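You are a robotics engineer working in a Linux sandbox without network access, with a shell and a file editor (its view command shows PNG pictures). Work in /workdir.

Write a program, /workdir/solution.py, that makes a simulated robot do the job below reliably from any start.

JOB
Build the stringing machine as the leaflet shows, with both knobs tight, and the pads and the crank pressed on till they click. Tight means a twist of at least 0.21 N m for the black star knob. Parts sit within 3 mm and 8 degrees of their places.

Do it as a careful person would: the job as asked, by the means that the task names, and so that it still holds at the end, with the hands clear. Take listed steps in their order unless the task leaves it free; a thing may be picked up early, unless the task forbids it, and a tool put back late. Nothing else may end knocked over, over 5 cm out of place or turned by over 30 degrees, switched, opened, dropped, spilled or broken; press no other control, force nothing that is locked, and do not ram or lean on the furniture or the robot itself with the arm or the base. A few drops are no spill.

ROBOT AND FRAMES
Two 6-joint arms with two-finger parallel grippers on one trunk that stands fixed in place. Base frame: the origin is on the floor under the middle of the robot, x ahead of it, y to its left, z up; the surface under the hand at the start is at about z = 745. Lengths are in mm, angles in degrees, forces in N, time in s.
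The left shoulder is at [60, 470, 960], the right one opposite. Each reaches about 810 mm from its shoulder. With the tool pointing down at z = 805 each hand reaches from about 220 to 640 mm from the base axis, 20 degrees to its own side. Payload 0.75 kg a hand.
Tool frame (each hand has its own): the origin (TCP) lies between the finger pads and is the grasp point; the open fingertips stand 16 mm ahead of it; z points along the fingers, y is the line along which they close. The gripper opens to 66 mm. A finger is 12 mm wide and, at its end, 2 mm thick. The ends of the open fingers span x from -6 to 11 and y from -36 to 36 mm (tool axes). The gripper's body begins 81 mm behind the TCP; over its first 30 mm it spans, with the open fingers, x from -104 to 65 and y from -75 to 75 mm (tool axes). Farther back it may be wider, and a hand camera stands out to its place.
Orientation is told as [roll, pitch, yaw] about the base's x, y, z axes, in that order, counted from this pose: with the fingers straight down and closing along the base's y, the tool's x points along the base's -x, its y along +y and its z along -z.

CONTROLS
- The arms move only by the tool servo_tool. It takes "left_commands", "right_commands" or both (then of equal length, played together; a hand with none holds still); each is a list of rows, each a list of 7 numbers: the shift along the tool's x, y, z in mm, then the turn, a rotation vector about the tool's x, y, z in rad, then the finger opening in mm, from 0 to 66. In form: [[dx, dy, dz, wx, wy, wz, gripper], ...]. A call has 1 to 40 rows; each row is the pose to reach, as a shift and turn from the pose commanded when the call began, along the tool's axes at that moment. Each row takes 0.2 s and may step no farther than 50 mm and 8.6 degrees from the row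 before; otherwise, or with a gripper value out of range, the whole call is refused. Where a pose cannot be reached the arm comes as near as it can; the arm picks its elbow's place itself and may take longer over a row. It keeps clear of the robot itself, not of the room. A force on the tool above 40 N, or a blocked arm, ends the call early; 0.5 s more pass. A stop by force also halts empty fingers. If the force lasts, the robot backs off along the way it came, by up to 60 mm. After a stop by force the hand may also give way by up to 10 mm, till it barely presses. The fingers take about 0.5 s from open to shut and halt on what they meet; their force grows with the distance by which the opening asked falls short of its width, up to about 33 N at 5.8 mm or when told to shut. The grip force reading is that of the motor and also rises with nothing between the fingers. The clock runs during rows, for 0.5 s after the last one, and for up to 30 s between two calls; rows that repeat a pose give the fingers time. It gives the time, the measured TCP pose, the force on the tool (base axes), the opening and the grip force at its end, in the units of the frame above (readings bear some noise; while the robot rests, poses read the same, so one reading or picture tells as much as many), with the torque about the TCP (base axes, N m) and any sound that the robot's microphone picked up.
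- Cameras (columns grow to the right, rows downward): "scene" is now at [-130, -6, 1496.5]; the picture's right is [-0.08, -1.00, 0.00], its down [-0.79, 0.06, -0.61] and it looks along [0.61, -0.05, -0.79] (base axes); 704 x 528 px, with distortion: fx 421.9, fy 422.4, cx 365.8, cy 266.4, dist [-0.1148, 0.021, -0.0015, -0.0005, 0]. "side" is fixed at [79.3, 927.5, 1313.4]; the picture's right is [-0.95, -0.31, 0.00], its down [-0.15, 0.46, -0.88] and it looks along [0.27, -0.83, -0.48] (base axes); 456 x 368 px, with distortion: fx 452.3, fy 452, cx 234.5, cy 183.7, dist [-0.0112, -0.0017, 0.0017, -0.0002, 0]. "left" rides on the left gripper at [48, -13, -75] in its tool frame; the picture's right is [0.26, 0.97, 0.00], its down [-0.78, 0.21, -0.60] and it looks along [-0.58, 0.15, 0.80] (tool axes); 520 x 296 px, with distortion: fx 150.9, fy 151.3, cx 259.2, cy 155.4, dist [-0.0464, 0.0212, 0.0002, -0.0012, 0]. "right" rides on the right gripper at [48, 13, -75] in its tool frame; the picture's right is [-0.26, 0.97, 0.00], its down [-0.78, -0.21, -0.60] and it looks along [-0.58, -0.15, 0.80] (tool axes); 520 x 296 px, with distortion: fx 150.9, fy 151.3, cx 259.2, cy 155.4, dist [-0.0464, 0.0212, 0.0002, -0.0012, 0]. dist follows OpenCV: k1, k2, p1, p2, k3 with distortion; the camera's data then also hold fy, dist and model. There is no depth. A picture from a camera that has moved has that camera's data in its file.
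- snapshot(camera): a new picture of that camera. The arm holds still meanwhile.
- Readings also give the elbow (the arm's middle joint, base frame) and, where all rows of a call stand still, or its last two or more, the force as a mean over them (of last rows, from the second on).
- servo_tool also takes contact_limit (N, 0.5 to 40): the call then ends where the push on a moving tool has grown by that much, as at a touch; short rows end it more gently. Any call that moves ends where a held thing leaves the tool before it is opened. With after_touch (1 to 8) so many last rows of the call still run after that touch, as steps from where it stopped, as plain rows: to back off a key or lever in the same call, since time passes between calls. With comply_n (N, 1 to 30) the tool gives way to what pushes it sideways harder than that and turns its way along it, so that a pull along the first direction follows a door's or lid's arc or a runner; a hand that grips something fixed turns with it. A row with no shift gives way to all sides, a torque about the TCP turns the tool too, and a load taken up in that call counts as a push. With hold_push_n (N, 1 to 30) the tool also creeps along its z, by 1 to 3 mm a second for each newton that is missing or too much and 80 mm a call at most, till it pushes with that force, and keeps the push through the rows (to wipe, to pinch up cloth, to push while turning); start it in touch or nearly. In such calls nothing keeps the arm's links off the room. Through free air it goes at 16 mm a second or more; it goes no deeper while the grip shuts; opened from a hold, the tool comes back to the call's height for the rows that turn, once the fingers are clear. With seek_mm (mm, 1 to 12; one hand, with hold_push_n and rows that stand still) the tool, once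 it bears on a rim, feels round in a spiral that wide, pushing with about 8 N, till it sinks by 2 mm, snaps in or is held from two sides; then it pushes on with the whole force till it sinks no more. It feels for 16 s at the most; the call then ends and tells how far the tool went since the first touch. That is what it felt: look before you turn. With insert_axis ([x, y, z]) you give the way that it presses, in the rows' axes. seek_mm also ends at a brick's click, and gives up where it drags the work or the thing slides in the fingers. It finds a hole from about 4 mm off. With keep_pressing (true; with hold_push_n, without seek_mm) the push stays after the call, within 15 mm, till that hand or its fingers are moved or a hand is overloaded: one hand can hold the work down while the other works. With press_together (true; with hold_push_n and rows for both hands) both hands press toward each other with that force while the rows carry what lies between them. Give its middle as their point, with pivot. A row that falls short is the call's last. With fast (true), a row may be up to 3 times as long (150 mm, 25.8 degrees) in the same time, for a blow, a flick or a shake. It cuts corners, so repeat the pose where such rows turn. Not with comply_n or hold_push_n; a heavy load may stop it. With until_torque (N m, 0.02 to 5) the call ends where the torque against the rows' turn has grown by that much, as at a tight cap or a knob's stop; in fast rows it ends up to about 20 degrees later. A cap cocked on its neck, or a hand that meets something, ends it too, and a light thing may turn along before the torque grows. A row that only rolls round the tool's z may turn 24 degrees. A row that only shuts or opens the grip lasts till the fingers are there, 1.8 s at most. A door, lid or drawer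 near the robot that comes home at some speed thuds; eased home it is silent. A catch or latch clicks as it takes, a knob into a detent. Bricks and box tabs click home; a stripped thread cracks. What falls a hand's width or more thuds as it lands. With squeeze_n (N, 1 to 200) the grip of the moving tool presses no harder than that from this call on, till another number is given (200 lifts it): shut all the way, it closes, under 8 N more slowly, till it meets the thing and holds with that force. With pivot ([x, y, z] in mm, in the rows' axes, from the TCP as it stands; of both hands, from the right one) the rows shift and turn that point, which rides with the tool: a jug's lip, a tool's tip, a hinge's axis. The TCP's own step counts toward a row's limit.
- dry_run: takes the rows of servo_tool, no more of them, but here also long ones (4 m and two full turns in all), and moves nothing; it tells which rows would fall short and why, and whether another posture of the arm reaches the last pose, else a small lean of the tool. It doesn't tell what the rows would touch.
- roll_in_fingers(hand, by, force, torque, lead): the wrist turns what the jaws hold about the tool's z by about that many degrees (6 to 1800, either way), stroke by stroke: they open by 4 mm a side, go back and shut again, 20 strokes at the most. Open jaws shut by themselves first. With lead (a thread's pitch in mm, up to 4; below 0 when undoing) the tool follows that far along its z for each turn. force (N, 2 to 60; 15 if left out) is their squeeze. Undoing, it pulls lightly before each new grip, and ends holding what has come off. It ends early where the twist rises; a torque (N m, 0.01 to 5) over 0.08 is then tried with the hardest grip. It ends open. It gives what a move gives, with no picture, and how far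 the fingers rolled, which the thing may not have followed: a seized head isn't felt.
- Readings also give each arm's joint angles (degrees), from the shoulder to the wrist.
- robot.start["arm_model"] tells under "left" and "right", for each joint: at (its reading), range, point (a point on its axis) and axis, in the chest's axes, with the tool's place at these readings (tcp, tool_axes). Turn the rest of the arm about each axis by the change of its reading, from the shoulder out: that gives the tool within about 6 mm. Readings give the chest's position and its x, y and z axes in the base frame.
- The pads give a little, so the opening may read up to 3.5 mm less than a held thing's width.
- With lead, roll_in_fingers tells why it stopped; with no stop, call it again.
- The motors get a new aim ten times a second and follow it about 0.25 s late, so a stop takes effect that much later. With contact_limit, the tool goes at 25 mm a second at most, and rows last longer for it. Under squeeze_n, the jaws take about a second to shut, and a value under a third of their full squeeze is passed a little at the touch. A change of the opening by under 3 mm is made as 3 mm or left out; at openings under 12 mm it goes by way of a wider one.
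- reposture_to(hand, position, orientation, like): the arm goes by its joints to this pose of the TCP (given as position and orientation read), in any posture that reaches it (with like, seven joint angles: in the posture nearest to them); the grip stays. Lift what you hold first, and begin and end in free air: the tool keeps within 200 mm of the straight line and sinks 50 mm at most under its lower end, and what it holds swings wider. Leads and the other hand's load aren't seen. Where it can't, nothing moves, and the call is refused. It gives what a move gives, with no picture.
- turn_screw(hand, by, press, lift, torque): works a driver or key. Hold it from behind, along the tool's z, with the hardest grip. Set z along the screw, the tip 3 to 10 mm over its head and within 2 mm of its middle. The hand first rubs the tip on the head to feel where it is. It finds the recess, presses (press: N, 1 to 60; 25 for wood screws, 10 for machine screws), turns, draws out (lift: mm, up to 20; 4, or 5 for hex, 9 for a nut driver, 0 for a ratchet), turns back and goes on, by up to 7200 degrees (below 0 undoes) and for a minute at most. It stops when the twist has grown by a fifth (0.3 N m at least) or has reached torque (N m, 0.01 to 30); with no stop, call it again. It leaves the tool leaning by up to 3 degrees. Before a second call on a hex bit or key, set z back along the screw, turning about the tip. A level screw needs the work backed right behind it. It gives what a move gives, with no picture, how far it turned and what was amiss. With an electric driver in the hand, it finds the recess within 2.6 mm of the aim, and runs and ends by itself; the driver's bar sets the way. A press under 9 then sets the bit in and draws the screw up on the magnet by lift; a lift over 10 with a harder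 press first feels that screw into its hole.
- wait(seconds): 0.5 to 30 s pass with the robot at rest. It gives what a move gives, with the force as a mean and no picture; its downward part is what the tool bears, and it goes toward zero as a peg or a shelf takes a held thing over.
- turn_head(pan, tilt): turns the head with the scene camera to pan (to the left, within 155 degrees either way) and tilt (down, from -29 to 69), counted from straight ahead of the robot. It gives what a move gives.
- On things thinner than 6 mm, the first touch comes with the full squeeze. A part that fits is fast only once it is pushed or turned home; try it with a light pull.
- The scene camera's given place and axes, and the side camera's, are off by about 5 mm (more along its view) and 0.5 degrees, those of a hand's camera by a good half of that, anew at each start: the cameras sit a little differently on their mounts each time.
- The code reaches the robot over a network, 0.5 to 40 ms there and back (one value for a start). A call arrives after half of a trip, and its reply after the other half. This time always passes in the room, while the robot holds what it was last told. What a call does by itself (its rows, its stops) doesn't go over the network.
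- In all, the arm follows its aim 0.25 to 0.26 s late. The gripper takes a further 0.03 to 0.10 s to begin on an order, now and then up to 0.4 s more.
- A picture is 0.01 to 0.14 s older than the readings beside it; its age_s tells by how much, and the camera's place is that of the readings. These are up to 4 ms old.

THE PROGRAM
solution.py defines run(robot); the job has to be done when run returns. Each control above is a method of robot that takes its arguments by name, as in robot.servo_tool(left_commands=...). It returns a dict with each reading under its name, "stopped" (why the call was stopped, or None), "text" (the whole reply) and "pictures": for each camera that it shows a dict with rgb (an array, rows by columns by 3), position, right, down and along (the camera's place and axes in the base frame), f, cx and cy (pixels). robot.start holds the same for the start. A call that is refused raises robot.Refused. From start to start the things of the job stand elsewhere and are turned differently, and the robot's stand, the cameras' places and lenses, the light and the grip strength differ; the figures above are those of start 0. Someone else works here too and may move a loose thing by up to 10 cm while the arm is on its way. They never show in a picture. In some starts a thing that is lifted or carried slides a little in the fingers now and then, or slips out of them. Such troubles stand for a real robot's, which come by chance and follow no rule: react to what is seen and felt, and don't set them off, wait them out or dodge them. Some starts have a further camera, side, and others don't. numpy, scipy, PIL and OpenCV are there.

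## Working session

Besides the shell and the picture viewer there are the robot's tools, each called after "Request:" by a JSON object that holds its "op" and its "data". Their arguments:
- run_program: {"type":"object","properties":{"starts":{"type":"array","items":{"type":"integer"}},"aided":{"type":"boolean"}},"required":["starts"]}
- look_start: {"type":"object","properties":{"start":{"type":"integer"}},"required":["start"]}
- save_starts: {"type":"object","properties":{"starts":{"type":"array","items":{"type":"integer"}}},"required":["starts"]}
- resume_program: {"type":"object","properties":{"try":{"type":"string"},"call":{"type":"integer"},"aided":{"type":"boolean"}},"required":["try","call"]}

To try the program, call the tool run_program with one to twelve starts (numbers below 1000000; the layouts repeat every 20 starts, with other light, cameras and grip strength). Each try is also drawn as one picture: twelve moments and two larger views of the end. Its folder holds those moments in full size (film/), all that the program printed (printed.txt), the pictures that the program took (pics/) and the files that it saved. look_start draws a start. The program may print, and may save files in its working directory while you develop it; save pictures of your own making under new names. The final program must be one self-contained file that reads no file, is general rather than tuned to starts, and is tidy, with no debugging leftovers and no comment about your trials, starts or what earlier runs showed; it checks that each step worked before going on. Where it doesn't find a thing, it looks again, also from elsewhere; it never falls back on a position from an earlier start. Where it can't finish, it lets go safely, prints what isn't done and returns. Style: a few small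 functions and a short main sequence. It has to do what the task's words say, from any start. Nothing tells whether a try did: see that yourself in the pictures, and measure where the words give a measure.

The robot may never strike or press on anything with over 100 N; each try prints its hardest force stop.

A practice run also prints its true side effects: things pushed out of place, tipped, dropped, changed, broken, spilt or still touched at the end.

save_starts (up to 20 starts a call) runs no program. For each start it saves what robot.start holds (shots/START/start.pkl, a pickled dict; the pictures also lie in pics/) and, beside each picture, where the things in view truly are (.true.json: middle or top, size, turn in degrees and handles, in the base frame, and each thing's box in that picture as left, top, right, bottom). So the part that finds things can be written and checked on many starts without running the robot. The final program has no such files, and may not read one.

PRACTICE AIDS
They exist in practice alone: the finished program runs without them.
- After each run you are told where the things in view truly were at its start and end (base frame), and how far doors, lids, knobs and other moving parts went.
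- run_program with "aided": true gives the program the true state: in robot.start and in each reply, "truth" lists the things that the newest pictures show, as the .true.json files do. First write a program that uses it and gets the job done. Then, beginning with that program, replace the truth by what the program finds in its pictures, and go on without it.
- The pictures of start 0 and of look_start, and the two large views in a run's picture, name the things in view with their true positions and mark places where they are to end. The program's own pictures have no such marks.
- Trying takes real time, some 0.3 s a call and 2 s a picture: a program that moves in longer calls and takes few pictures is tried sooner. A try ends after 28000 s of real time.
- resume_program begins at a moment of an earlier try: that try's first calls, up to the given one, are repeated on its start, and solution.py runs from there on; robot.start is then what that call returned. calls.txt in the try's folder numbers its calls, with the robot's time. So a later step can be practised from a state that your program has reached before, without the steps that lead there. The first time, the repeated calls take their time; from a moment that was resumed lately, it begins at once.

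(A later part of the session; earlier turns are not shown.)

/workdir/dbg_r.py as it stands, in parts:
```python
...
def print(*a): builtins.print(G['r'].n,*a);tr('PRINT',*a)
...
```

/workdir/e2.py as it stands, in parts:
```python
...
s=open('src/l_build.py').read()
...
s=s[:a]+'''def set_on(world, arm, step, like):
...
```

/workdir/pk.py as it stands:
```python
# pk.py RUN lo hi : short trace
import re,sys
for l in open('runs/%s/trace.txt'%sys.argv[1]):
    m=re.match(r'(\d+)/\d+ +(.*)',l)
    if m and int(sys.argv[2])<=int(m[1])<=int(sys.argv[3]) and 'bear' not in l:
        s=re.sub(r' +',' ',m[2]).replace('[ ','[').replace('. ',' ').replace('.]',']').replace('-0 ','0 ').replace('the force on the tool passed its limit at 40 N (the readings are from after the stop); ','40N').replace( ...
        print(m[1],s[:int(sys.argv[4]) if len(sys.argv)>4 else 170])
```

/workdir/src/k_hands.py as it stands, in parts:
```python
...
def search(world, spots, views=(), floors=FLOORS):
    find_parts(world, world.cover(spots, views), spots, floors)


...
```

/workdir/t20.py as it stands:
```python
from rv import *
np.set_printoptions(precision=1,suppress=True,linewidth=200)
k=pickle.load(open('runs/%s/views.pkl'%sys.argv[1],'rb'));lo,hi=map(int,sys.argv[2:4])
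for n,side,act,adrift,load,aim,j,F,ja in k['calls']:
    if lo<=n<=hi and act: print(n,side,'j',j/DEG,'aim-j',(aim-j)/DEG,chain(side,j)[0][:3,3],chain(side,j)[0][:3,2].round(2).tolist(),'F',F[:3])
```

```bash
cd /workdir && python3 t20.py 051_start84 440 475 | cut -c1-200; python3 pk.py 051_start84 425 456 170 | grep -v "every row" | cut -c1-150;  python3 pk.py 051_start84 628 700 170 | grep -v "every row" | cut -c1-150
```

```text
440 1 j [  20.    41.8   88.5   34.4   59.  -121.4] aim-j [ 0.2 -0.6 -0.4  0.6 -0.3 -0.6] [459.7 222.  775.1] [-0.23, -0.43, -0.87] F [-10.1   4.1   3.9]
441 1 j [  20.    41.9   88.5   34.9   58.6 -122. ] aim-j [ 0.2 -0.6 -0.4  0.2  0.1 -0.1] [461.  220.6 774.9] [-0.22, -0.44, -0.87] F [-2.1  1.   1.5]
442 1 j [  20.1   35.8   88.    32.8   64.3 -117.8] aim-j [ 0.2 -2.2 -0.7  0.3  0.1  0.2] [459.4 219.6 827.7] [-0.23, -0.44, -0.87] F [-0.7  0.6 -6.9]
443 1 j [ 31.5  36.9  64.7   9.9  61.1 -39.5] aim-j [ 0.4 -0.2 -2.  -0.3  0.4  0.8] [540.6 140.8 915.1] [0.18, -0.28, -0.94] F [-13.   10.   -0.2]
444 1 j [38.  46.8 49.5 -3.7 53.2  5.8] aim-j [ 0.4 -0.7 -0.8 -0.2 -0.6  0.7] [586.   72.3 917.4] [0.43, -0.27, -0.86] F [-14.8  12.7  -1.2]
446 1 j [38.1 47.9 49.9 -3.9 52.2  6.2] aim-j [ 0.2 -1.1  0.4  0.2 -1.   0.2] [586.3  71.7 903.4] [0.43, -0.27, -0.86] F [-4.7  4.8  1.2]
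447 1 j [38.6 48.9 48.3 -4.1 52.2  6.8] aim-j [ 0.2 -0.7  0.1  0.1 -0.5  0.2] [586.7  64.4 903.1] [0.43, -0.27, -0.86] F [ 0.2 -1.2  2.9]
448 1 j [38.4 48.5 49.6 -4.1 51.1  6.8] aim-j [ 0.4 -0.4 -1.1 -0.1  0.4  0.4] [587.5  66.7 901. ] [0.44, -0.27, -0.86] F [ 4.9 -2.7  2.2]
449 1 j [38.5 48.6 48.3 -4.1 52.   6.8] aim-j [ 0.3 -0.3 -0.8 -0.2  0.2  0.4] [588.5  64.7 907.4] [0.44, -0.28, -0.85] F [ 4.3 -1.2  4.1]
450 1 j [38.5 49.2 49.2 -4.3 50.   7. ] aim-j [ 0.3 -0.3 -0.  -0.1 -0.2  0.4] [589.9  63.6 897.2] [0.45, -0.28, -0.85] F [-3.6  3.4  5.8]
451 1 j [38.5 48.4 46.6 -4.  53.5  6.9] aim-j [ 0.3 -2.1 -1.8 -0.1  0.4 -0.5] [589.   63.  918.4] [0.44, -0.28, -0.85] F [ 3.9 -2.3 -4.8]
452 1 j [37.8 47.3 48.4 -3.7 53.2  5.9] aim-j [-0.2 -2.4 -0.3 -0.4 -0.  -0. ] [589.6  71.5 918.3] [0.44, -0.28, -0.86] F [ 18.7 -15.    0.4]
454 1 j [37.9 47.3 49.8 -3.9 51.5  6.2] aim-j [-0.2 -2.  -0.7 -0.2  0.2  0.4] [589.7  71.6 911.7] [0.44, -0.28, -0.85] F [ 16.2 -13.    0.2]
455 1 j [37.9 47.7 49.8 -3.9 51.6  6.3] aim-j [ 0.4 -0.6 -0.2 -0.2 -0.3  0.4] [589.1  71.3 907.1] [0.44, -0.27, -0.86] F [-0.7  1.6  2.7]
456 1 j [38.  48.3 50.8 -4.1 49.4  6.5] aim-j [ 0.3 -0.5  0.3 -0.1 -0.4  0.4] [590.7  69.9 897.1] [0.45, -0.28, -0.85] F [ 7.5 -4.6  7.9]
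457 1 j [38.  48.1 51.8 -4.8 47.8  6.9] aim-j [ 0.3 -0.1 -0.2  0.5  0.6  0.1] [592.1  69.5 896.2] [0.46, -0.28, -0.84] F [10.5 -7.4  9.2]
458 1 j [38.2 47.4 48.8 -4.2 51.6  6.2] aim-j [ 0.2 -2.4 -1.3 -0.1  0.1 -0.1] [590.8  67.4 918. ] [0.45, -0.28, -0.84] F [ 0.2  0.7 -5.8]
459 1 j [38.2 47.5 48.  -4.  53.4  6.1] aim-j [ 0.1 -2.5 -0.9  0.2  0.1 -0.1] [588.4  68.7 919.5] [0.44, -0.28, -0.85] F [ 1.   0.  -4.6]
461 1 j [37.9 48.2 48.2 -3.6 52.5  5.5] aim-j [-0.4 -1.   0.5  0.2 -0.5 -0.3] [590.9  69.2 911. ] [0.44, -0.28, -0.85] F [ 1.3 -2.2  3.9]
462 1 j [37.7 47.7 49.8 -3.5 51.3  5.4] aim-j [ 0.3 -0.7 -0.1 -0.1 -0.2  0.3] [590.2  71.7 907.3] [0.44, -0.28, -0.85] F [ 3.2 -1.2  3.7]
463 1 j [37.7 47.5 50.8 -3.4 50.9  5.4] aim-j [ 0.3 -0.6 -0.4 -0.3 -0.1  0.4] [588.6  73.1 904.2] [0.43, -0.28, -0.86] F [ 4.  -2.   3.3]
464 1 j [37.7 47.3 50.8 -3.4 50.6  5.4] aim-j [ 0.4 -0.5 -0.5 -0.4  0.1  0.5] [589.7  73.  906.5] [0.44, -0.28, -0.85] F [2.9 0.  3.7]
465 1 j [37.7 47.7 52.1 -3.9 48.5  5.8] aim-j [ 0.3 -0.2 -0.1  0.  -0.   0.3] [590.9  72.7 897.1] [0.45, -0.28, -0.85] F [-1.3  2.6  7.3]
466 1 j [37.7 47.9 52.  -4.2 47.9  5.9] aim-j [ 0.3 -0.1  0.3  0.3 -0.   0.2] [592.6  72.  896.7] [0.46, -0.28, -0.84] F [-3.1  3.7  7.4]
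467 1 j [37.8 47.  49.5 -4.2 51.6  5.8] aim-j [ 0.3 -2.3 -1.2  0.  -0.2 -0.5] [592.   72.5 917.7] [0.45, -0.28, -0.85] F [ 2.8 -1.7 -4.9]
468 1 j [37.9 47.3 48.4 -4.2 53.2  5.9] aim-j [ 0.2 -0.5 -1.4  0.6  0.2 -0.8] [589.9  71.6 918.7] [0.44, -0.27, -0.85] F [-13.2  10.9  -0.6]
470 1 j [37.7 47.8 49.3 -3.4 51.8  4.9] aim-j [-0.4 -0.5 -0.4  0.2 -0.2 -0.4] [590.6  71.4 909.9] [0.44, -0.28, -0.85] F [ 1.  -3.1  4.5]
471 1 j [37.7 47.8 50.1 -3.4 50.9  5.3] aim-j [ 0.3 -0.3 -0.9 -0.1  0.2 -0. ] [590.   71.4 905.1] [0.44, -0.28, -0.85] F [ 4.1 -3.2  3.1]
472 1 j [37.6 48.2 49.4 -3.  51.2  4.6] aim-j [ 0.5 -0.4 -0.7 -0.4  0.2  0.5] [591.3  70.5 905.8] [0.44, -0.29, -0.85] F [ 4.3 -1.7  3.5]
473 1 j [37.8 48.5 50.6 -3.7 49.   5.1] aim-j [ 0.3 -0.1 -0.3  0.1  0.1  0.1] [592.8  69.6 897.5] [0.45, -0.29, -0.85] F [ 3.1 -1.2  6.8]
474 1 j [37.7 48.6 50.5 -3.7 48.6  5.3] aim-j [ 0.4 -0.1  0.1  0.4 -0.1 -0.1] [593.8  69.  896.8] [0.45, -0.29, -0.84] F [ 2.6 -1.1  7.8]
475 1 j [37.8 47.9 47.7 -3.4 52.4  4.5] aim-j [ 0.3 -2.2 -1.4 -0.1 -0.  -0. ] [592.7  68.1 917.6] [0.45, -0.29, -0.85] F [-0.8  0.4 -7. ]
442 take knob left True merit 0.58 lean 30 open 46 gap 26.9 [462.2 221.2 765 ]
450 feel [0.2 0.1 0.7]/0 T[4.8 -1.2 -1 ] y88 t1 bar -1.3 lean 30 set [-0.2 -0.5] end [1.3 -1.6] lv 14 0.8
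628 inspect knob 0.60 True [594.2 211.1 765 ] [0 0 1] T[4.1 1.4 0 ] y60 t0
646 take knob left True merit 0.56 lean 30 open 46 gap 26.9 [593.8 212.4 765 ]
651 feel [0.5 0 0.2]/1 T[2.6 -1 -0.7] y28 t0 bar -1.9 lean 30 set [-0.7 0.6] end [0.8 -0.7] lv 14 -0.2
659 peck [0.4 0 0.2]/1 T[2.2 -0.4 -0.8] y28 t0 bar -2.3 lean 30 set [-0.2 -0.4] end [1.8 0.7] lv 14 -1.5
666 peck [0.5 -0.1 0.2]/1 T[2.8 -1.1 -0.4] y27 t1 bar -2.4 lean 30 set [0.3 0.3] end [0.5 0.3] lv 14 -5.3
666 lower True [0.5 0.3 8.7 -0.1 -0.3 0.2] F[0.2 0.1 7.8]
676 gauge knob 7.3 [-0.3 -0.3 7.3 0 0 0.9] m 0.54 T[3.5 0.9 0.8] y28 t0
676 strokes 60 40
```

```bash
cd /workdir && cat src/i_plan.py
```

```text
# ---------------------------------------------------------------- choosing grips

HAND_CORNERS = np.vstack([carry(body.pose, body.shape.corners) for body in hand_at(np.eye(4), 50)])
HAND_CORNERS = HAND_CORNERS[ConvexHull(HAND_CORNERS).vertices]


def backed_off(tool, by):
    """The tool raised within the plane of its fingers."""
    return shifted(tool, by * unit(Z - tool[2, 1] * tool[:3, 1]))


def lifting(tool, by):
    """The hand at the tool pose and raised from there."""
    return hand_at(tool, 50) + hand_at(backed_off(tool, by), 50)


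def strain(joints, load=0.0):
    """A cost for postures near the joints' ends or with the arm stretched, the more so under a load."""
    spare, bend = leeway(joints), joints[..., 2] / DEG
    cost = np.maximum(0, 1 - spare / 20) ** 2 * 8 + abs(joints[..., 5]) / 3
    return np.where(spare > 0, cost + np.maximum(0, 55 - bend) / 8 + load * np.maximum(0, 78 - bend) / 20, np.inf)


def crowding(hand, other_hand):
    apart = clearance(hand, other_hand, 55)
    return (55 - apart) ** 2 / 200 if apart > 18 else np.inf


class Station:
    """A place for a part in its equally good poses, and the cost of each arm's each grip there.

    The costs first count the arm's posture only; check adds what the things nearby take of the room.
    beside holds the other hand, if that will be near; swings are headings in degrees that will do as well.
    """

    def __init__(self, world, part, at, rise, taking, side=0, beside=(), grips=None, swings=(0,)):
        self.world, self.part, self.taking, self.beside = world, part, taking, beside
        self.grips = grips or part.kind.grips
        self.poses = np.concatenate([at @ flat(0, 0, 0, swing * DEG) @ part.kind.likes for swing in swings])
        self.tools = self.poses[:, None] @ self.grips.poses
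        lean = np.degrees(np.arccos(np.clip(-self.tools[..., 2, 2], -1, 1)))
        lowest = (self.tools[..., 2, :3] @ HAND_CORNERS.T).min(-1) + self.tools[..., 2, 3]
        fair = (lean < 72) & (lowest > TABLE + 0.8) & (abs(self.tools[..., 2, 1]) < 0.6)
        self.costs, self.openings = np.full((2, *lean.shape), np.inf), {}
        for costs, arm in zip(self.costs, world.arms):
            if arm.side * side >= 0:
                low, high = (arm.joints_to(self.tools[fair] + pose(Z * up) - np.eye(4)) for up in (0, rise))
                costs[fair] = np.maximum(strain(low, self.grips.load), strain(high, self.grips.load)) + (lean[fair] / 22) ** 2
                costs += self.grips.load * max(0, (arm.reach(at) - 560) / 4 if taking else (arm.reach(at) - 600) / 20)
        self.costs += np.repeat(np.sqrt(np.abs(swings)) * 0.7, part.kind.turns)[:, None]

    def check(self, index):
        """Finds the best opening for one arm, pose and grip, and charges for a lack of room."""
        world, tool, best = self.world, self.tools[index[1:]], (np.inf, None)
        own, others = [Body(self.part.shape, self.poses[index[1]])], [b for b in world.loose if b is not self.part]
        for extra, charge in ((18, 0), (12, 1), (7, 4)) if self.taking else ((9, 0),):
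            opening = min(self.grips.widths[index[2]] + extra, OPEN)
            housing, *fingers = hand_at(tool, opening)
            wide = world.room([housing], [self.part], 16)
            flanks = [finger for up in (3, 12, 24) for finger in hand_at(backed_off(tool, up), opening)[1:]]
            beside = world.room(flanks, [self.part], 3.8) if wide > 4 else 0
            if beside > 1.5 and world.room(fingers, [self.part], 1) > 0.6 and clearance(flanks, own, 2) > 1:
                around = clearance(fingers, others, 8)
                best = min(best, (charge + (16 - wide) ** 2 / 20 + (3.8 - beside) * 3 + (8 - around) ** 2 / 8, opening))
            if wide <= 4 or best[0] <= charge + 1:
                break
        barred = best[1] is not None and not all(world.arms[index[0]].may_go(backed_off(tool, up)) for up in (0, 60))
        repeats = sum(np.linalg.norm(gap_between(tool, tried) * np.repeat([1, 40], 3)) < 20 for tried in world.tried_grips)
        self.costs[index] += best[0] + crowding(lifting(tool, 50), self.beside) + 60 * barred + 3 * repeats ** 2
        self.openings[index] = best[1]

    def choice(self, arm, grip):
        return arm, int(self.costs[arm, :, grip].argmin()), grip

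    def best(self, *others):
        """The cheapest arm, pose and grip, counting their costs at the other stations too."""
        while True:
            costs = self.costs + sum(other.costs for other in others)
            index = tuple(map(int, np.unravel_index(costs.argmin(), costs.shape)))
            if np.isinf(costs[index]):
                raise Setback(f"no hand can get at the {self.part.kind.name}")
            unchecked = [station for station in (self, *others) if index not in station.openings]
            if not unchecked:
                return index
            unchecked[0].check(index)


def free_spots(world, part, near):
    """Level places with room round them: the nearest to the given spot and a few more, spread out."""
    spots = table_spots(world, spacing=25)
    local = carry(inverse(world.base.pose), spots)
    spots = spots[(abs(local[:, :2] - [60, -35]) < [460, 165]).all(1) & (spots[:, 0] > 250)]
    rim = level(circle(min(part.shape.radius, 90) + 12, sides=12), 0)
    spots = np.array([np.r_[spot[:2], world.ground(spot + rim)[0]] for spot in spots if not np.ptp(world.ground(spot + rim))])
    things = np.vstack([carry(b.pose, b.shape.points) for b in world.things([part, *world.boards]) + world.furniture])
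    gaps = cKDTree(things[:, :2]).query(spots[:, :2])[0] - part.shape.radius
    chosen = []
    for k in np.argsort(np.linalg.norm(spots - near, axis=1) / 8 - np.minimum(gaps, 70)):
        if gaps[k] > 12 and len(chosen) < 7 and all(np.linalg.norm(spots[k] - other) > 70 + 15 * len(chosen) for other in chosen):
            chosen.append(spots[k])
    return chosen


def stops_for(world, part, near, **options):
    """Stations where the part can be set down and taken anew."""
    kind, stops = part.kind, []
    for spot, rest in itertools.product(free_spots(world, part, near), kind.rests[kind.name == "pin":]):
        period = 360 // kind.turns if abs(rest[2, 2]) > 0.9 else 360
        for yaw in range(0, period, 30):
            at = shifted(laid(kind.shape, spin(Z * yaw * DEG) @ rest, 0), spot)
            if kind.shape.radius < 90 or world.room([Body(kind.shape, shifted(at, Z * 12))], [part], 10) > 9:
                stops.append(Station(world, part, at, 55, True, **options))
    return stops


def best_chain(source, goal, stops):
    """The cost and the cheapest legs (from, to, arm, grip) that take a part to its goal, set down at stops on the way."""
    costs = source.grips.costs
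    least = {station: station.costs.min(1) for station in (source, goal, *stops)}
    while True:
        ahead = [(least[goal] + costs, None)]
        table = np.array([least[stop] for stop in stops])
        for _ in range(2 if stops else 0):
            onward = table + (table + ahead[-1][0]).min((1, 2), keepdims=True) + 8
            ahead.append((onward.min(0) + costs / 4, onward.argmin(0)))
        totals = [(least[source] + cost).min() for cost, _ in ahead]
        if np.isinf(min(totals)):
            return np.inf, []
        legs, here = [], source
        for cost, via in ahead[int(np.argmin(totals))::-1]:
            arm, grip = np.unravel_index((least[here] + cost).argmin(), cost.shape)
            legs.append((here, goal if via is None else stops[via[arm, grip]], int(arm), int(grip)))
            here = legs[-1][1]
        unchecked = [(station, station.choice(*leg[2:])) for leg in legs for station in leg[:2]
                     if station.choice(*leg[2:]) not in station.openings]
        if not unchecked:
            return min(totals), legs
        station, index = unchecked[0]
        station.check(index)
        least[station] = station.costs.min(1)


def next_leg(world, part, goal):
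    """The first leg of the part's way to its goal, and the cost of the whole way."""
    source = Station(world, part, part.pose, 60, True)
    cost, legs = best_chain(source, goal, [])
    if cost > 18:
        cost, legs = best_chain(source, goal, stops_for(world, part, part.middle()))
    return cost, legs


def drawn_back(tool, by):
    """The tool raised and drawn back along its fingers."""
    return shifted(tool, by * unit(Z - tool[:3, 2]))


def poke_at(world, arm, spot, keep_off=(), without=()):
    """The cost and the tool pose that set the shut fingertips on the spot, well away from the bodies in keep_off."""
    choices, best = [], (np.inf, None)
    for out, aside, roll in itertools.product(range(-6, 67, 6), range(-40, 41, 10), range(-165, 166, 30)):
        axes = hand_axes(arm, spot, out, aside, roll)
        tips = np.array([[x, y, FINGER_TIP] for x in (1, 10.5) for y in (2, -2)]) @ axes.T
        tool = pose(spot - tips[tips[:, 2] < tips[:, 2].min() + 1].mean(0), axes)
        cost = strain(arm.joints_to(np.array([tool, drawn_back(tool, 40)]))).max()
        choices.append((cost + (np.arccos(-axes[2, 2]) / (25 * DEG)) ** 2, tool))
    for cost, tool in sorted(choices, key=lambda choice: choice[0]):
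        if cost >= best[0]:
            break
        housing, *fingers = hand_at(shifted(tool, Z * 5), 0)
        wide = world.room([housing], without, 25)
        if wide > 10 and world.room(fingers, without, 5) > 3.5:
            cost += (25 - wide) ** 2 / 40 + (40 - clearance([housing, *fingers], keep_off, 40)) ** 2 / 200
            best = min(best, (cost, tool), key=lambda choice: choice[0])
    return best


def holding_pose(world, arm, work):
    """Where the arm can hold the bar down so that it doesn't tip while the other hand presses at work, or None."""
    beyond_pin = carry(inverse(world.base.pose), work)[0] > 0
    spots = [(-22, 0, DECK + 26)] if beyond_pin else [(28, 0, DECK + 26), (*BUSH, DECK + 45.7)]
    for spot in carry(world.base.pose, spots):
        tool = poke_at(world, arm, spot, [Body(WORK_ROOM, pose(work))])[1]
        if tool is not None:
            return tool
    return None


class Strokes:
    """A way for a hand to turn a knob clockwise round its stud, through span degrees at a time."""

    STEP, SPARE, OPENING = 6.0, 18.0, 48.0

    def __init__(self, seat, lean, span):
        axes = spin(Y * lean * DEG) @ POINTING_DOWN
        self.seat, self.span = seat, span
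        self.grip = pose(-axes @ [PAD_MIDDLE, 0, FINGER_TIP - 9], axes)
        self.grip[2, 3] = 9.5 - (FINGER @ axes[2]).min()

    def tool(self, angle, height):
        return self.seat @ flat(0, 0, height, -angle * DEG) @ self.grip

    def arc(self, start, end, height):
        count = int(np.ceil(abs(end - start) / self.STEP))
        return np.array([self.tool(angle, height) for angle in np.linspace(start, end, count + 1)])

    def angle(self, tool):
        turn = -yaw_of(inverse(self.seat) @ tool @ inverse(self.grip)) / DEG
        return self.span / 2 + wrapped(turn - self.span / 2, 360)

    def swept(self):
        tools = (*self.arc(0, self.span + self.SPARE, 0)[::3], self.tool(0, 45))
        return [body for tool in tools for body in hand_at(tool, self.OPENING)]


def plan_strokes(world, arm, knob, seat, beside):
    """The best strokes for a knob at its seat that keep clear of the other hand beside it."""
    choices = []
    for span, lean, start in itertools.product((180, 120, 60), range(-48, 49, 8), range(0, 360, 10)):
        strokes = Strokes(seat @ flat(0, 0, 0, start * DEG), lean, span)
        joints = arm.joints_to(np.array([strokes.tool(0, 45), *strokes.arc(0, span + strokes.SPARE, 8)]))
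        haste = abs(np.diff(joints[1:], axis=0)).max() / DEG
        if haste < 20:
            choices.append((strain(joints).max() + (lean / 14) ** 2 + 600 / span + 3 * max(haste - 14, 0), strokes))
    best = (np.inf, None)
    for cost, strokes in sorted(choices, key=lambda choice: choice[0]):
        if cost + 1 >= best[0]:
            break
        if world.room(strokes.swept(), [knob], 3) > 2:
            best = min(best, (cost + crowding(strokes.swept(), beside), strokes), key=lambda choice: choice[0])
    if best[1] is None:
        raise Setback("no way to turn the knob was found")
    return best[1]
```

```bash
cd /workdir && cat > t36.py <<'E'
import re,glob,collections,numpy as np
np.set_printoptions(precision=2,suppress=True,linewidth=200)
st=collections.defaultdict(list)
for r in sorted(glob.glob('runs/04[289]_*')+glob.glob('runs/05[1-9]_*')):
    if '048_start66' in r: continue
    kind=None;first=False;seq=[]
    for l in open(r+'/trace.txt'):
        m=re.search(r'===== (\w+)',l)
        if m: kind=m[1]
        m=re.search(r' take \w+ (\w+) True',l)
        if m: k=0;arm=m[1]
        m=re.search(r' peck .*lean (\d+) set \[(.*?)\] end \[(.*?)\] lv (\S+) (\S+)$',l.strip())
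        if m and m[5]!='None':
            st[kind].append((k,arm=='left',int(m[1]),*map(float,m[2].split()),*map(float,m[3].split()),float(m[5])));k+=1
for k,v in st.items():
    v=np.array(v);ok=v[:,7]<-3.5;f=v[:,0]==0;s=np.hypot(v[:,3],v[:,4])
    print(k,'first %d/%d'%(ok[f].sum(),f.sum()),'set<.5 %d/%d'%(ok[f&(s<.5)].sum(),(f&(s<.5)).sum()),'by n',[('%d/%d'%(ok[v[:,0]==n].sum(),(v[:,0]==n).sum())) for n in range(1,6)])
    for a in (1,0):
        q=v[:,1]==a
        if (q&ok).sum()>2: print('    ','LR'[1-a],'drift ok',(v[q&ok,5:7]-v[q&ok,3:5]).mean(0),(v[q&ok,5:7]-v[q&ok,3:5]).std(0),'set ok',v[q&ok&f,3:5].mean(0),'| miss',*( [(v[q&~ok,5:7]-v[q&~ok,3:5]).mean(0),'set',v[q&~ok&f,3:5].mean(0),'depth',np.percentile(v[q&~ok,7],[10,50,90])] if (q&~ok&f).any() else []))
E
python3 t36.py
```

```text
ring first 24/41 set<.5 15/23 by n ['17/17', '1/1', '0/0', '0/0', '0/0']
     L drift ok [-0.04 -0.18] [0.63 0.69] set ok [0.05 0.24] | miss [ 0.59 -0.65] set [ 0.09 -0.12] depth [-2.34 -1.3   1.26]
     R drift ok [-0.17  0.73] [0.68 0.05] set ok [-0.13 -0.37] | miss
bar first 28/56 set<.5 11/21 by n ['20/28', '0/8', '0/8', '1/8', '3/7']
     L drift ok [-0.2   0.05] [0.72 0.82] set ok [-0.1   0.11] | miss [ 0.69 -1.06] set [-0.07 -0.11] depth [-1.2   0.    1.48]
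     R drift ok [-0.63  0.09] [0.38 0.54] set ok [0.09 0.07] | miss [-0.5  0.7] set [0.6 0.2] depth [-0.3 -0.3 -0.3]
pin first 27/39 set<.5 8/9 by n ['10/12', '0/2', '1/2', '0/1', '0/1']
     L drift ok [-0.11 -0.21] [0.74 0.68] set ok [-0.11  0.16] | miss [ 1.96 -1.76] set [ 0.02 -0.26] depth [-1.53 -0.45  0.73]
     R drift ok [-1.03  0.07] [0.24 0.34] set ok [-0.15  0.45] | miss [1.6 1.2] set [-0.6 -0.1] depth [1.5 1.5 1.5]
tower first 77/78 set<.5 28/29 by n ['1/1', '1/1', '0/0', '0/0', '0/0']
     L drift ok [-0.28 -0.34] [0.59 0.61] set ok [ 0.05 -0.04] | miss [-0.6 -0.4] set [-0.3  0. ] depth [-3.5 -3.5 -3.5]
     R drift ok [-0.26  0.39] [0.74 0.55] set ok [-0.05  0.  ] | miss
fork first 75/77 set<.5 36/37 by n ['1/2', '0/1', '1/1', '0/0', '0/0']
     L drift ok [-0.26 -0.39] [0.65 0.46] set ok [0.04 0.04] | miss [ 4.2 -2. ] set [ 0.7 -0.4] depth [-0.4 -0.4 -0.4]
     R drift ok [-0.38  0.48] [0.62 0.76] set ok [ 0.04 -0.01] | miss [2.37 0.9 ] set [-0.1  0.2] depth [-1.02 -0.7   0.34]
knob first 52/76 set<.5 28/37 by n ['10/24', '9/14', '0/5', '1/5', '0/4']
     L drift ok [0.75 0.54] [0.78 0.6 ] set ok [-0.07  0.08] | miss [ 2.39 -0.77] set [ 0.02 -0.4 ] depth [-1.78 -0.9   0.44]
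     R drift ok [ 0.99 -0.62] [1.2  0.87] set ok [-0.08 -0.24] | miss [3.02 0.65] set [-0.01  0.29] depth [-2.5 -1.  -0.1]
pad first 90/152 set<.5 40/63 by n ['29/61', '20/33', '3/13', '1/10', '1/9']
     L drift ok [-0.07 -0.79] [1.   0.73] set ok [-0.1   0.08] | miss [ 1.04 -0.13] set [ 0.12 -0.17] depth [-2.94 -2.2  -0.7 ]
     R drift ok [0.03 0.48] [1.01 0.72] set ok [-0.01 -0.05] | miss [1.38 0.79] set [0.12 0.12] depth [-2.7 -1.3 -0.2]
wheel first 38/39 set<.5 14/14 by n ['3/3', '3/3', '0/0', '0/0', '0/0']
     R drift ok [-0.06  0.49] [0.8  0.95] set ok [-0.03 -0.11] | miss [0.1 1.2] set [0.1 0.7] depth [-2.7 -2.7 -2.7]
drum first 37/37 set<.5 19/19 by n ['3/3', '2/2', '0/0', '0/0', '0/0']
     R drift ok [-0.06  0.41] [0.58 0.37] set ok [-0.07  0.02] | miss
crank first 27/36 set<.5 12/16 by n ['2/9', '5/7', '0/2', '0/2', '1/2']
     R drift ok [-0.03  0.38] [0.41 0.6 ] set ok [-0.13 -0.07] | miss [0.52 0.68] set [0.2  0.09] depth [-1.45 -0.2   0.15]
```

```bash
cd /workdir && cat > t37.py <<'E'
import re,glob,collections,numpy as np
np.set_printoptions(precision=2,suppress=True,linewidth=200)
st=collections.defaultdict(list)
for r in sorted(glob.glob('runs/04[289]_*')+glob.glob('runs/05[1-9]_*')):
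    if '048_start66' in r: continue
    kind=None;seek=False
    for l in open(r+'/trace.txt'):
        m=re.search(r'===== (\w+)',l)
        if m: kind=m[1]
        m=re.search(r' take \w+ (\w+) True',l)
        if m: k=0;arm=m[1]
        if ' peck ' in l: k+=1;seek=False;sk=[0,0]
        m=re.search(r'> the \w+ +: \[(.*?)\]',l)
        if m: seek=True
        m=re.search(r' lower (\w+) \[(.*?)\]',l)
        if m and k==1: st[kind,arm].append((m[1]=='True',seek,*list(map(float,m[2].split()))[:3]))
for k,v in sorted(st.items()):
    v=np.array(v,float);o=np.array([.75,-.66]) if k[1]=='left' else np.array([.85,.5]);R=np.array([o,[-o[1],o[0]]])
    g=v[:,2:4]@R.T;ok=v[:,0]>0;s=v[:,1]>0
    print(k,len(v),'seek',s.sum(),'fail',(~ok).sum(),'plain',g[ok&~s].mean(0),g[ok&~s].std(0),'after seek',g[ok&s].round(1).tolist(),'failed',g[~ok].round(1).tolist())
E
python3 t37.py
```

```text
('bar', 'left') 12 seek 0 fail 1 plain [-0.57 -0.01] [0.33 0.57] after seek [] failed [[0.3, 0.6]]
('bar', 'right') 15 seek 0 fail 0 plain [-0.01  0.77] [0.63 0.45] after seek [] failed []
('crank', 'right') 27 seek 0 fail 0 plain [0.01 0.35] [0.45 0.47] after seek [] failed []
('drum', 'right') 37 seek 3 fail 3 plain [0.09 0.52] [0.41 0.48] after seek [[-1.1, 0.2], [0.0, -0.6]] failed [[1.9, 1.2], [1.2, 0.0], [2.6, -0.6]]
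('fork', 'left') 36 seek 16 fail 1 plain [-0.21  0.56] [0.34 1.01] after seek [[-1.4, 0.8], [0.9, 2.5], [1.3, 2.2], [1.7, 1.5], [0.1, 1.7], [0.7, 1.0], [-0.5, 1.2], [0.8, 2.1], [-0.3, 1.7], [-1.0, 1.0], [-2.6, -2.4], [-0.3, 1.7], [1.2, 1.8], [0.4, 1.0], [1.2, 3.2]] failed [[0.7, -0.8]]
('fork', 'right') 39 seek 10 fail 0 plain [-0.27  0.69] [0.58 0.63] after seek [[2.2, -1.7], [1.3, -1.0], [0.8, -0.4], [0.9, -1.0], [3.3, -4.3], [0.2, 0.2], [0.4, -0.8], [0.7, -0.6], [0.4, -0.8], [0.8, -0.5]] failed []
('knob', 'left') 27 seek 0 fail 0 plain [0.02 1.01] [0.45 0.96] after seek [] failed []
('knob', 'right') 25 seek 0 fail 0 plain [ 0.37 -1.32] [0.8  1.26] after seek [] failed []
('pad', 'left') 48 seek 0 fail 0 plain [ 0.6  -0.15] [0.85 0.94] after seek [] failed []
('pad', 'right') 43 seek 0 fail 0 plain [0.45 0.3 ] [0.83 0.78] after seek [] failed []
('pin', 'left') 25 seek 9 fail 0 plain [0.09 0.08] [0.65 0.3 ] after seek [[-4.3, 0.7], [1.6, 0.6], [-4.5, -1.7], [0.9, 0.4], [-0.1, 0.6], [1.0, -1.3], [0.4, 0.9], [-2.6, 2.0], [0.6, -0.3]] failed []
('pin', 'right') 2 seek 0 fail 0 plain [0.32 1.13] [0.55 0.04] after seek [] failed []
('ring', 'left') 21 seek 0 fail 0 plain [-0.28  0.11] [0.57 0.47] after seek [] failed []
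('ring', 'right') 3 seek 0 fail 0 plain [0.49 1.16] [0.32 0.58] after seek [] failed []
('tower', 'left') 40 seek 16 fail 3 plain [-0.36  0.26] [0.63 0.64] after seek [[2.5, 3.4], [0.6, 1.9], [-2.5, 1.6], [-0.5, 0.4], [0.7, 1.5], [-4.2, -2.0], [-1.2, 1.8], [0.1, 2.1], [-3.0, -0.5], [3.1, 3.8], [2.3, 2.7], [-0.7, 0.5], [-0.6, 1.2], [-0.8, 0.3]] failed [[2.9, 6.5], [-1.5, -0.8], [-0.9, -1.4]]
('tower', 'right') 37 seek 13 fail 0 plain [-0.25  0.23] [0.54 0.4 ] after seek [[-1.1, -0.4], [2.4, -1.2], [0.2, -1.7], [2.3, -1.4], [-2.0, -0.8], [-2.9, -0.7], [2.2, -1.4], [0.5, -0.9], [-0.1, -0.8], [2.4, -1.2], [-0.4, -1.0], [1.1, -0.5], [0.5, 0.1]] failed []
('wheel', 'right') 38 seek 6 fail 2 plain [0.2  0.39] [0.57 0.49] after seek [[0.5, 0.3], [-1.8, -1.6], [-1.5, -1.8], [0.8, -0.1]] failed [[1.2, -1.5], [-0.4, -1.6]]
```

```bash
cd /workdir && grep -n -i "force\|stop:" runs/051_start76/trace.txt runs/051_start90/trace.txt | grep -v "torque\|twist" | cut -c1-250 | head; python3 pk.py 051_start76 85 140 170 | grep -v "every row"; python3 pk.py 051_start77 425 500 170 | grep -v "every row"
```

```text
runs/051_start76/trace.txt:14:147/398    > stop 5 (right hand): the force on the tool passed its limit at 40 N (the readings are from after the stop); 
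runs/051_start76/trace.txt:93:585/1644    > stop 1 (left hand): the force on the tool passed its limit at 40 N (the readings are from after the stop); 
runs/051_start90/trace.txt:238:834/2047    > stop 3 (right hand): the force on the tool passed its limit at 40 N (the readings are from after the stop); 
89 gauge ring 0.8 [0 -0.2 0 0 0 0.1] m 0.80 T[-3.5 2.6 0.3] y-115 t0
89 ===== bar
105 PRINT trying again: the fingers didn't get down to the bar
125 found 3 views [('bar', 246, -78, 786, 0.72)] missing []
438 found 11 views [('fork', 647, 378, 763, 0.46)] missing []
445 inspect fork 0.50 False [646.7 377.5 763.5] [0.1 0 1 ] T[-5.3 -0.4 -2.5] y-119 t8
454 take fork left True merit 0.62 lean 25 open 66 gap 55.4 [647 377.7 764 ]
454 PRINT trying again: the left arm has no clear way
465 put [0.7 0.2 -0.9]/0 T[-6.5 -0.3 0.5] y0 t2 bar -1.8 [284.5 111.1 745 ] [0 0 1]
477 inspect fork 0.58 True [292.7 110.5 756 ] [0 0 1] T[-6.3 -0.4 0 ] y0 t0
496 take fork left True merit 0.60 lean 0 open 66 gap 55.4 [293.5 110.6 756 ]
```

```bash
cd /workdir && python3 t20.py 051_start76 95 107 | cut -c1-200; echo; python3 t20.py 051_start76 140 152 | cut -c1-200;  python3 pk.py 051_start76 125 175 170 | grep -v "every row"; echo; python3 pk.py 051_start76 570 595 170 | grep -v "every row"; python3 t20.py 051_start76 578 588 | cut -c1-200; echo;  python3 pk.py 051_start90 815 840 170 | grep -v "every row"; python3 t20.py 051_start90 826 836 | cut -c1-200
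```

```text
101 -1 j [ 63.4  26.7  98.8   2.2  46.2 -15. ] aim-j [ 0.5 -1.8 -0.  -0.1 -0.2 -0.1] [261.6 -55.1 829.1] [0.04, 0.14, -0.99] F [ 6.3  9.7 -3.3]
102 -1 j [ 64.7  24.3 104.1   2.2  42.5 -24.1] aim-j [ 0.3 -1.6 -0.1  0.3 -0.  -0.5] [245.2 -65.6 825.3] [0.04, 0.15, -0.99] F [ 4.8  9.  -4. ]
104 -1 j [ 64.9  27.8 105.3   2.7  38.  -24.4] aim-j [ 0.2 -0.3 -0.2  0.4 -0.2 -0.5] [242.7 -66.3 795.5] [0.04, 0.15, -0.99] F [0.9 1.2 3.9]
105 -1 j [ 65.   29.1 105.5   2.8  36.6 -24.5] aim-j [ 0.2  2.4 -0.   0.9 -3.1 -1.2] [241.9 -66.5 785.1] [0.04, 0.15, -0.99] F [ 0.9 -0.2  3.1]
106 -1 j [ 65.   29.1 105.5   2.8  36.6 -24.5] aim-j [ 0.2  2.4 -0.   0.9 -3.  -1.2] [241.8 -66.6 784.9] [0.04, 0.15, -0.99] F [0.6 0.2 4.4]
107 -1 j [ 65.1  21.5 103.1   1.9  46.9 -23.6] aim-j [ 0.2  0.4  0.4 -0.  -3.4  0.4] [242.2 -66.5 849.7] [0.04, 0.15, -0.99] F [ 1.3 -0.4 -5.1]

140 -1 j [ 66.4  31.8  96.8  -3.1  51.3 161.4] aim-j [ 0.2 -0.3 -0.2  0.  -0.   0.3] [245.3 -66.7 796.3] [0.04, -0.02, -1.0] F [0.4 1.4 3.2]
141 -1 j [ 66.4  35.7  97.1  -3.2  47.3 161.6] aim-j [ 0.2 -0.5 -0.   0.2 -0.1  0. ] [244.9 -66.6 765.2] [0.04, -0.02, -1.0] F [1.4 0.1 3.1]
142 -1 j [ 66.4  35.7  97.2  -3.2  47.1 161.6] aim-j [ 0.3 -0.5 -0.2  0.1  0.1  0.1] [245.  -66.7 765.1] [0.04, -0.02, -1.0] F [ 1.5 -1.4  3.9]
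143 -1 j [ 66.4  28.9  96.2  -3.   54.6 161.6] aim-j [ 0.2 -2.6 -1.6 -0.2  0.3  0.2] [245.3 -66.3 821.9] [0.04, -0.01, -1.0] F [  0.7   1.1 -14.8]
144 -1 j [ 50.7  52.1  36.5  -3.5  91.5 141.9] aim-j [-0.2 -1.4 -1.2 -0.  -0.5 -0.4] [432.2 -33.8 904.9] [0.05, -0.04, -1.0] F [-15.3 -18.   -8.4]
145 -1 j [ 50.7  56.6  36.2  -3.5  86.2 141.6] aim-j [-0.2 -1.2 -1.  -0.1  0.1 -0.1] [440.4 -23.5 861.1] [0.06, -0.03, -1.0] F [-4.7 -4.7 -4.3]
147 -1 j [ 50.8  57.   39.5  -3.6  84.2 142.1] aim-j [ 0.  -2.5 -1.1 -0.1  0.   0. ] [436.  -28.4 839.8] [0.04, -0.05, -1.0] F [ 0.6  0.5 -3. ]
148 -1 j [ 50.2  56.9  40.2  -4.   83.6 142. ] aim-j [ 1.1 -1.8 -0.5  0.6 -0.4  0.3] [441.4 -33.5 837.2] [0.05, -0.05, -1.0] F [-1.4 -5.2  5.7]
149 -1 j [ 51.   56.7  41.   -3.4  82.3 142. ] aim-j [ 0.9 -1.9 -1.4  0.4  0.7  0.4] [434.6 -25.9 834.8] [0.04, -0.04, -1.0] F [7.1 5.9 0.8]
150 -1 j [ 51.4  56.8  40.5  -3.4  83.7 142.2] aim-j [ 0.5 -2.1 -1.6  0.4  0.2  0.2] [429.9 -25.3 836.9] [0.04, -0.05, -1.0] F [-4.8 -8.4 -1.6]
151 -1 j [ 51.5  57.2  39.6  -3.4  83.8 142.3] aim-j [ 0.2 -2.7 -0.9  0.4 -0.1  0.1] [430.4 -22.7 837.4] [0.04, -0.04, -1.0] F [ 1.7  0.6 -2.4]
152 -1 j [ 51.2  56.5  41.   -3.2  82.8 142.1] aim-j [ 0.4 -2.6 -2.1  0.2  0.7  0.1] [432.  -25.4 837. ] [0.04, -0.04, -1.0] F [ 4.7  5.4 -3.2]
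125 found 3 views [('bar', 246, -78, 786, 0.72)] missing []
143 take bar right True merit 0.79 lean 0 open 66 gap 47.7 [246.9 -78.2 786 ]
147 > stop 5 (right hand): 40N
156 peck [0.5 -0.5 0.1]/0 T[-4.2 3 -0.2] y-90 t1 bar 0.0 lean 0 set [-0.4 0 ] end [-0.2 0.2] lv 24 -6.2
157 lower True [0 0.4 0.9 0.1 -0.1 0.2] F[0.8 0.3 -2.4]
164 gauge bar 1.3 [-0.2 -0.3 0 0 0 0.2] m 0.81 T[-4.3 3.4 0.3] y-90 t0
164 ===== pin
168 gauge bar 0.6 [-0.4 -0.7 0 0 0 0.1] m 0.80 T[-3.9 3.2 0.3] y-90 t0

585 > stop 1 (left hand): 40N
578 -1 j [39.3 28.6 82.3 -3.6 69.2 82.6] aim-j [ 0.1 -0.6  0.   0.4 -0.   0.2] [ 436.2 -177.6  888. ] [0.04, -0.05, -1.0] F [2.3 2.7 5.2]
579 -1 j [39.3 28.6 82.4 -3.3 69.5 82.7] aim-j [ 0.1 -0.6 -0.1  0.1 -0.3  0.1] [ 434.2 -177.7  887.7] [0.03, -0.05, -1.0] F [1.6 1.1 2.4]
580 -1 j [ 40.1  28.1  82.6  -3.3  69.3 -97.1] aim-j [ 0.3 -1.8 -0.3  0.1 -0.1 -0.3] [ 430.1 -172.1  890.8] [0.04, -0.04, -1.0] F [ 8.9  8.3 -2.5]
581 -1 j [ 40.2  28.   82.8  -3.3  68.9 -97.1] aim-j [ 0.2 -1.7 -0.4  0.1  0.3 -0.3] [ 429.8 -171.3  890.4] [0.04, -0.04, -1.0] F [6.4 5.  0. ]
582 -1 j [39.3 28.6 82.5 -3.5 69.  82.6] aim-j [ 0.1 -0.5 -0.1  0.2  0.1  0.1] [ 435.7 -177.3  887.3] [0.04, -0.04, -1.0] F [4.1 3.1 6.2]
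583 -1 j [39.3 28.7 82.5 -3.2 69.3 82.7] aim-j [ 0.1 -0.6 -0.2 -0.  -0.2  0. ] [ 434.  -177.6  886.7] [0.03, -0.05, -1.0] F [3.1 0.7 3.2]
584 -1 j [ 40.2  28.   82.7  -3.4  69.  -96.6] aim-j [ 0.2 -1.7 -0.3  0.2  0.1 -0.7] [ 430.  -171.4  890.8] [0.04, -0.04, -1.0] F [ 8.5  6.8 -2.6]
586 1 j [ 54.4  47.7  64.  -14.3  52.5 150.3] aim-j [-0.1  1.4  0.9  0.8  0.6 -0.1] [439.3   7.1 819.4] [0.32, -0.12, -0.94] F [-4.2  5.6 19.2]
586 -1 j [ 40.3  28.   82.8  -3.3  68.8 -97.2] aim-j [ 0.  -1.2 -0.5  0.   0.   0. ] [ 429.9 -170.9  890.5] [0.04, -0.04, -1.0] F [-0.3 -0.9  1.1]
587 -1 j [39.2 28.8 82.1 -3.5 69.2 82.2] aim-j [ 0.2 -0.5  0.2  0.2 -0.1  0.6] [ 437.  -177.4  887.3] [0.03, -0.05, -1.0] F [7.3 5.  8.2]
588 -1 j [39.2 29.1 82.4 -3.5 69.3 82.6] aim-j [ 0.2 -0.8 -0.1  0.2 -0.2  0.2] [ 435.4 -178.8  883.9] [0.03, -0.05, -1.0] F [ 0.7 -0.2  2.7]

818 feel [-0.2 -0.5 0.1]/0 T[-1.8 4.4 -0.2] y-135 t0 bar -0.4 lean 20 set [0.5 0.4] end [2.6 -1.4] lv 13 0.2
826 peck [-0.3 -0.6 0.1]/1 T[-1.9 4.3 -0.8] y-134 t1 bar -0.8 lean 20 set [0.5 -0.1] end [2 0.5] lv 13 -8.6
827 lower True [2.6 0.6 3.8 -0.1 -0.6 0 ] F[2.5 0.8 6.6]
831 > heard: snap
832 press False F[8.1 -5.4 7.1]
834 > stop 3 (right hand): 40N
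826 1 j [ 36.3  44.1  58.8  17.2  64.  113.2] aim-j [ 0.3 -0.3 -0.5  0.6  0.3 -0.3] [505.4  77.  880.2] [0.03, -0.35, -0.93] F [ 3.8 -1.5  3.5]
827 1 j [ 36.2  44.2  58.7  17.3  63.9 113. ] aim-j [ 0.4 -0.2 -0.2  0.5 -0.1 -0.3] [506.   77.1 879.6] [0.03, -0.36, -0.93] F [2.5 0.8 6.6]
828 1 j [ 36.   44.4  58.8  17.7  63.9 112.7] aim-j [ 0.6  0.1  0.  -0.   0.  -0.1] [506.2  77.9 878. ] [0.03, -0.36, -0.93] F [-8.3  8.   6.5]
829 1 j [ 36.   44.3  59.2  17.7  63.3 112.6] aim-j [ 0.6  0.6 -0.1 -0.2  0.7  0.1] [506.9  78.  876.6] [0.03, -0.36, -0.93] F [-1.3  0.   9.9]
830 1 j [ 35.9  44.6  58.7  17.8  63.9 112.5] aim-j [ 0.7  0.8  0.6 -0.5  0.2  0.2] [506.7  78.4 876.1] [0.03, -0.36, -0.93] F [-4.4  5.9 13.5]
831 1 j [ 35.9  44.6  59.   17.7  63.6 112.6] aim-j [ 0.8  1.2  0.6 -0.5  0.5  0.1] [507.   79.3 874.4] [0.03, -0.36, -0.93] F [-3.5  4.  15. ]
832 1 j [ 35.9  44.5  59.   18.2  63.4 112. ] aim-j [ 0.3 -0.4 -0.6 -0.3  0.3  0.2] [507.2  77.9 876.2] [0.03, -0.37, -0.93] F [ 8.1 -5.4  7.1]
833 1 j [ 35.6  44.4  59.1  18.1  63.5 112. ] aim-j [ 0.6 -0.3 -0.7 -0.2  0.2  0.2] [508.1  80.2 876.4] [0.03, -0.36, -0.93] F [-3.3  3.1  4. ]
835 -1 j [ 49.6  42.8  72.2 -11.3  56.5 143.9] aim-j [-0.   1.3  0.6  0.6  0.7 -0.1] [441.7 -71.8 818.4] [0.22, 0.01, -0.97] F [ 3.4  4.8 20.9]
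835 1 j [ 35.7  44.2  58.7  18.1  64.  112.1] aim-j [ 0.  -1.4 -0.5  0.   0.   0. ] [508.3  79.5 880.9] [0.03, -0.37, -0.93] F [ 6.  -4.1  2. ]
836 -1 j [ 49.7  42.2  71.9 -10.9  58.1 143.6] aim-j [ 0.2 -2.5 -1.1 -0.   0.1 -0.5] [439.2 -72.8 824.6] [0.21, 0.0, -0.98] F [ 0.  -1.1 -6.2]
```

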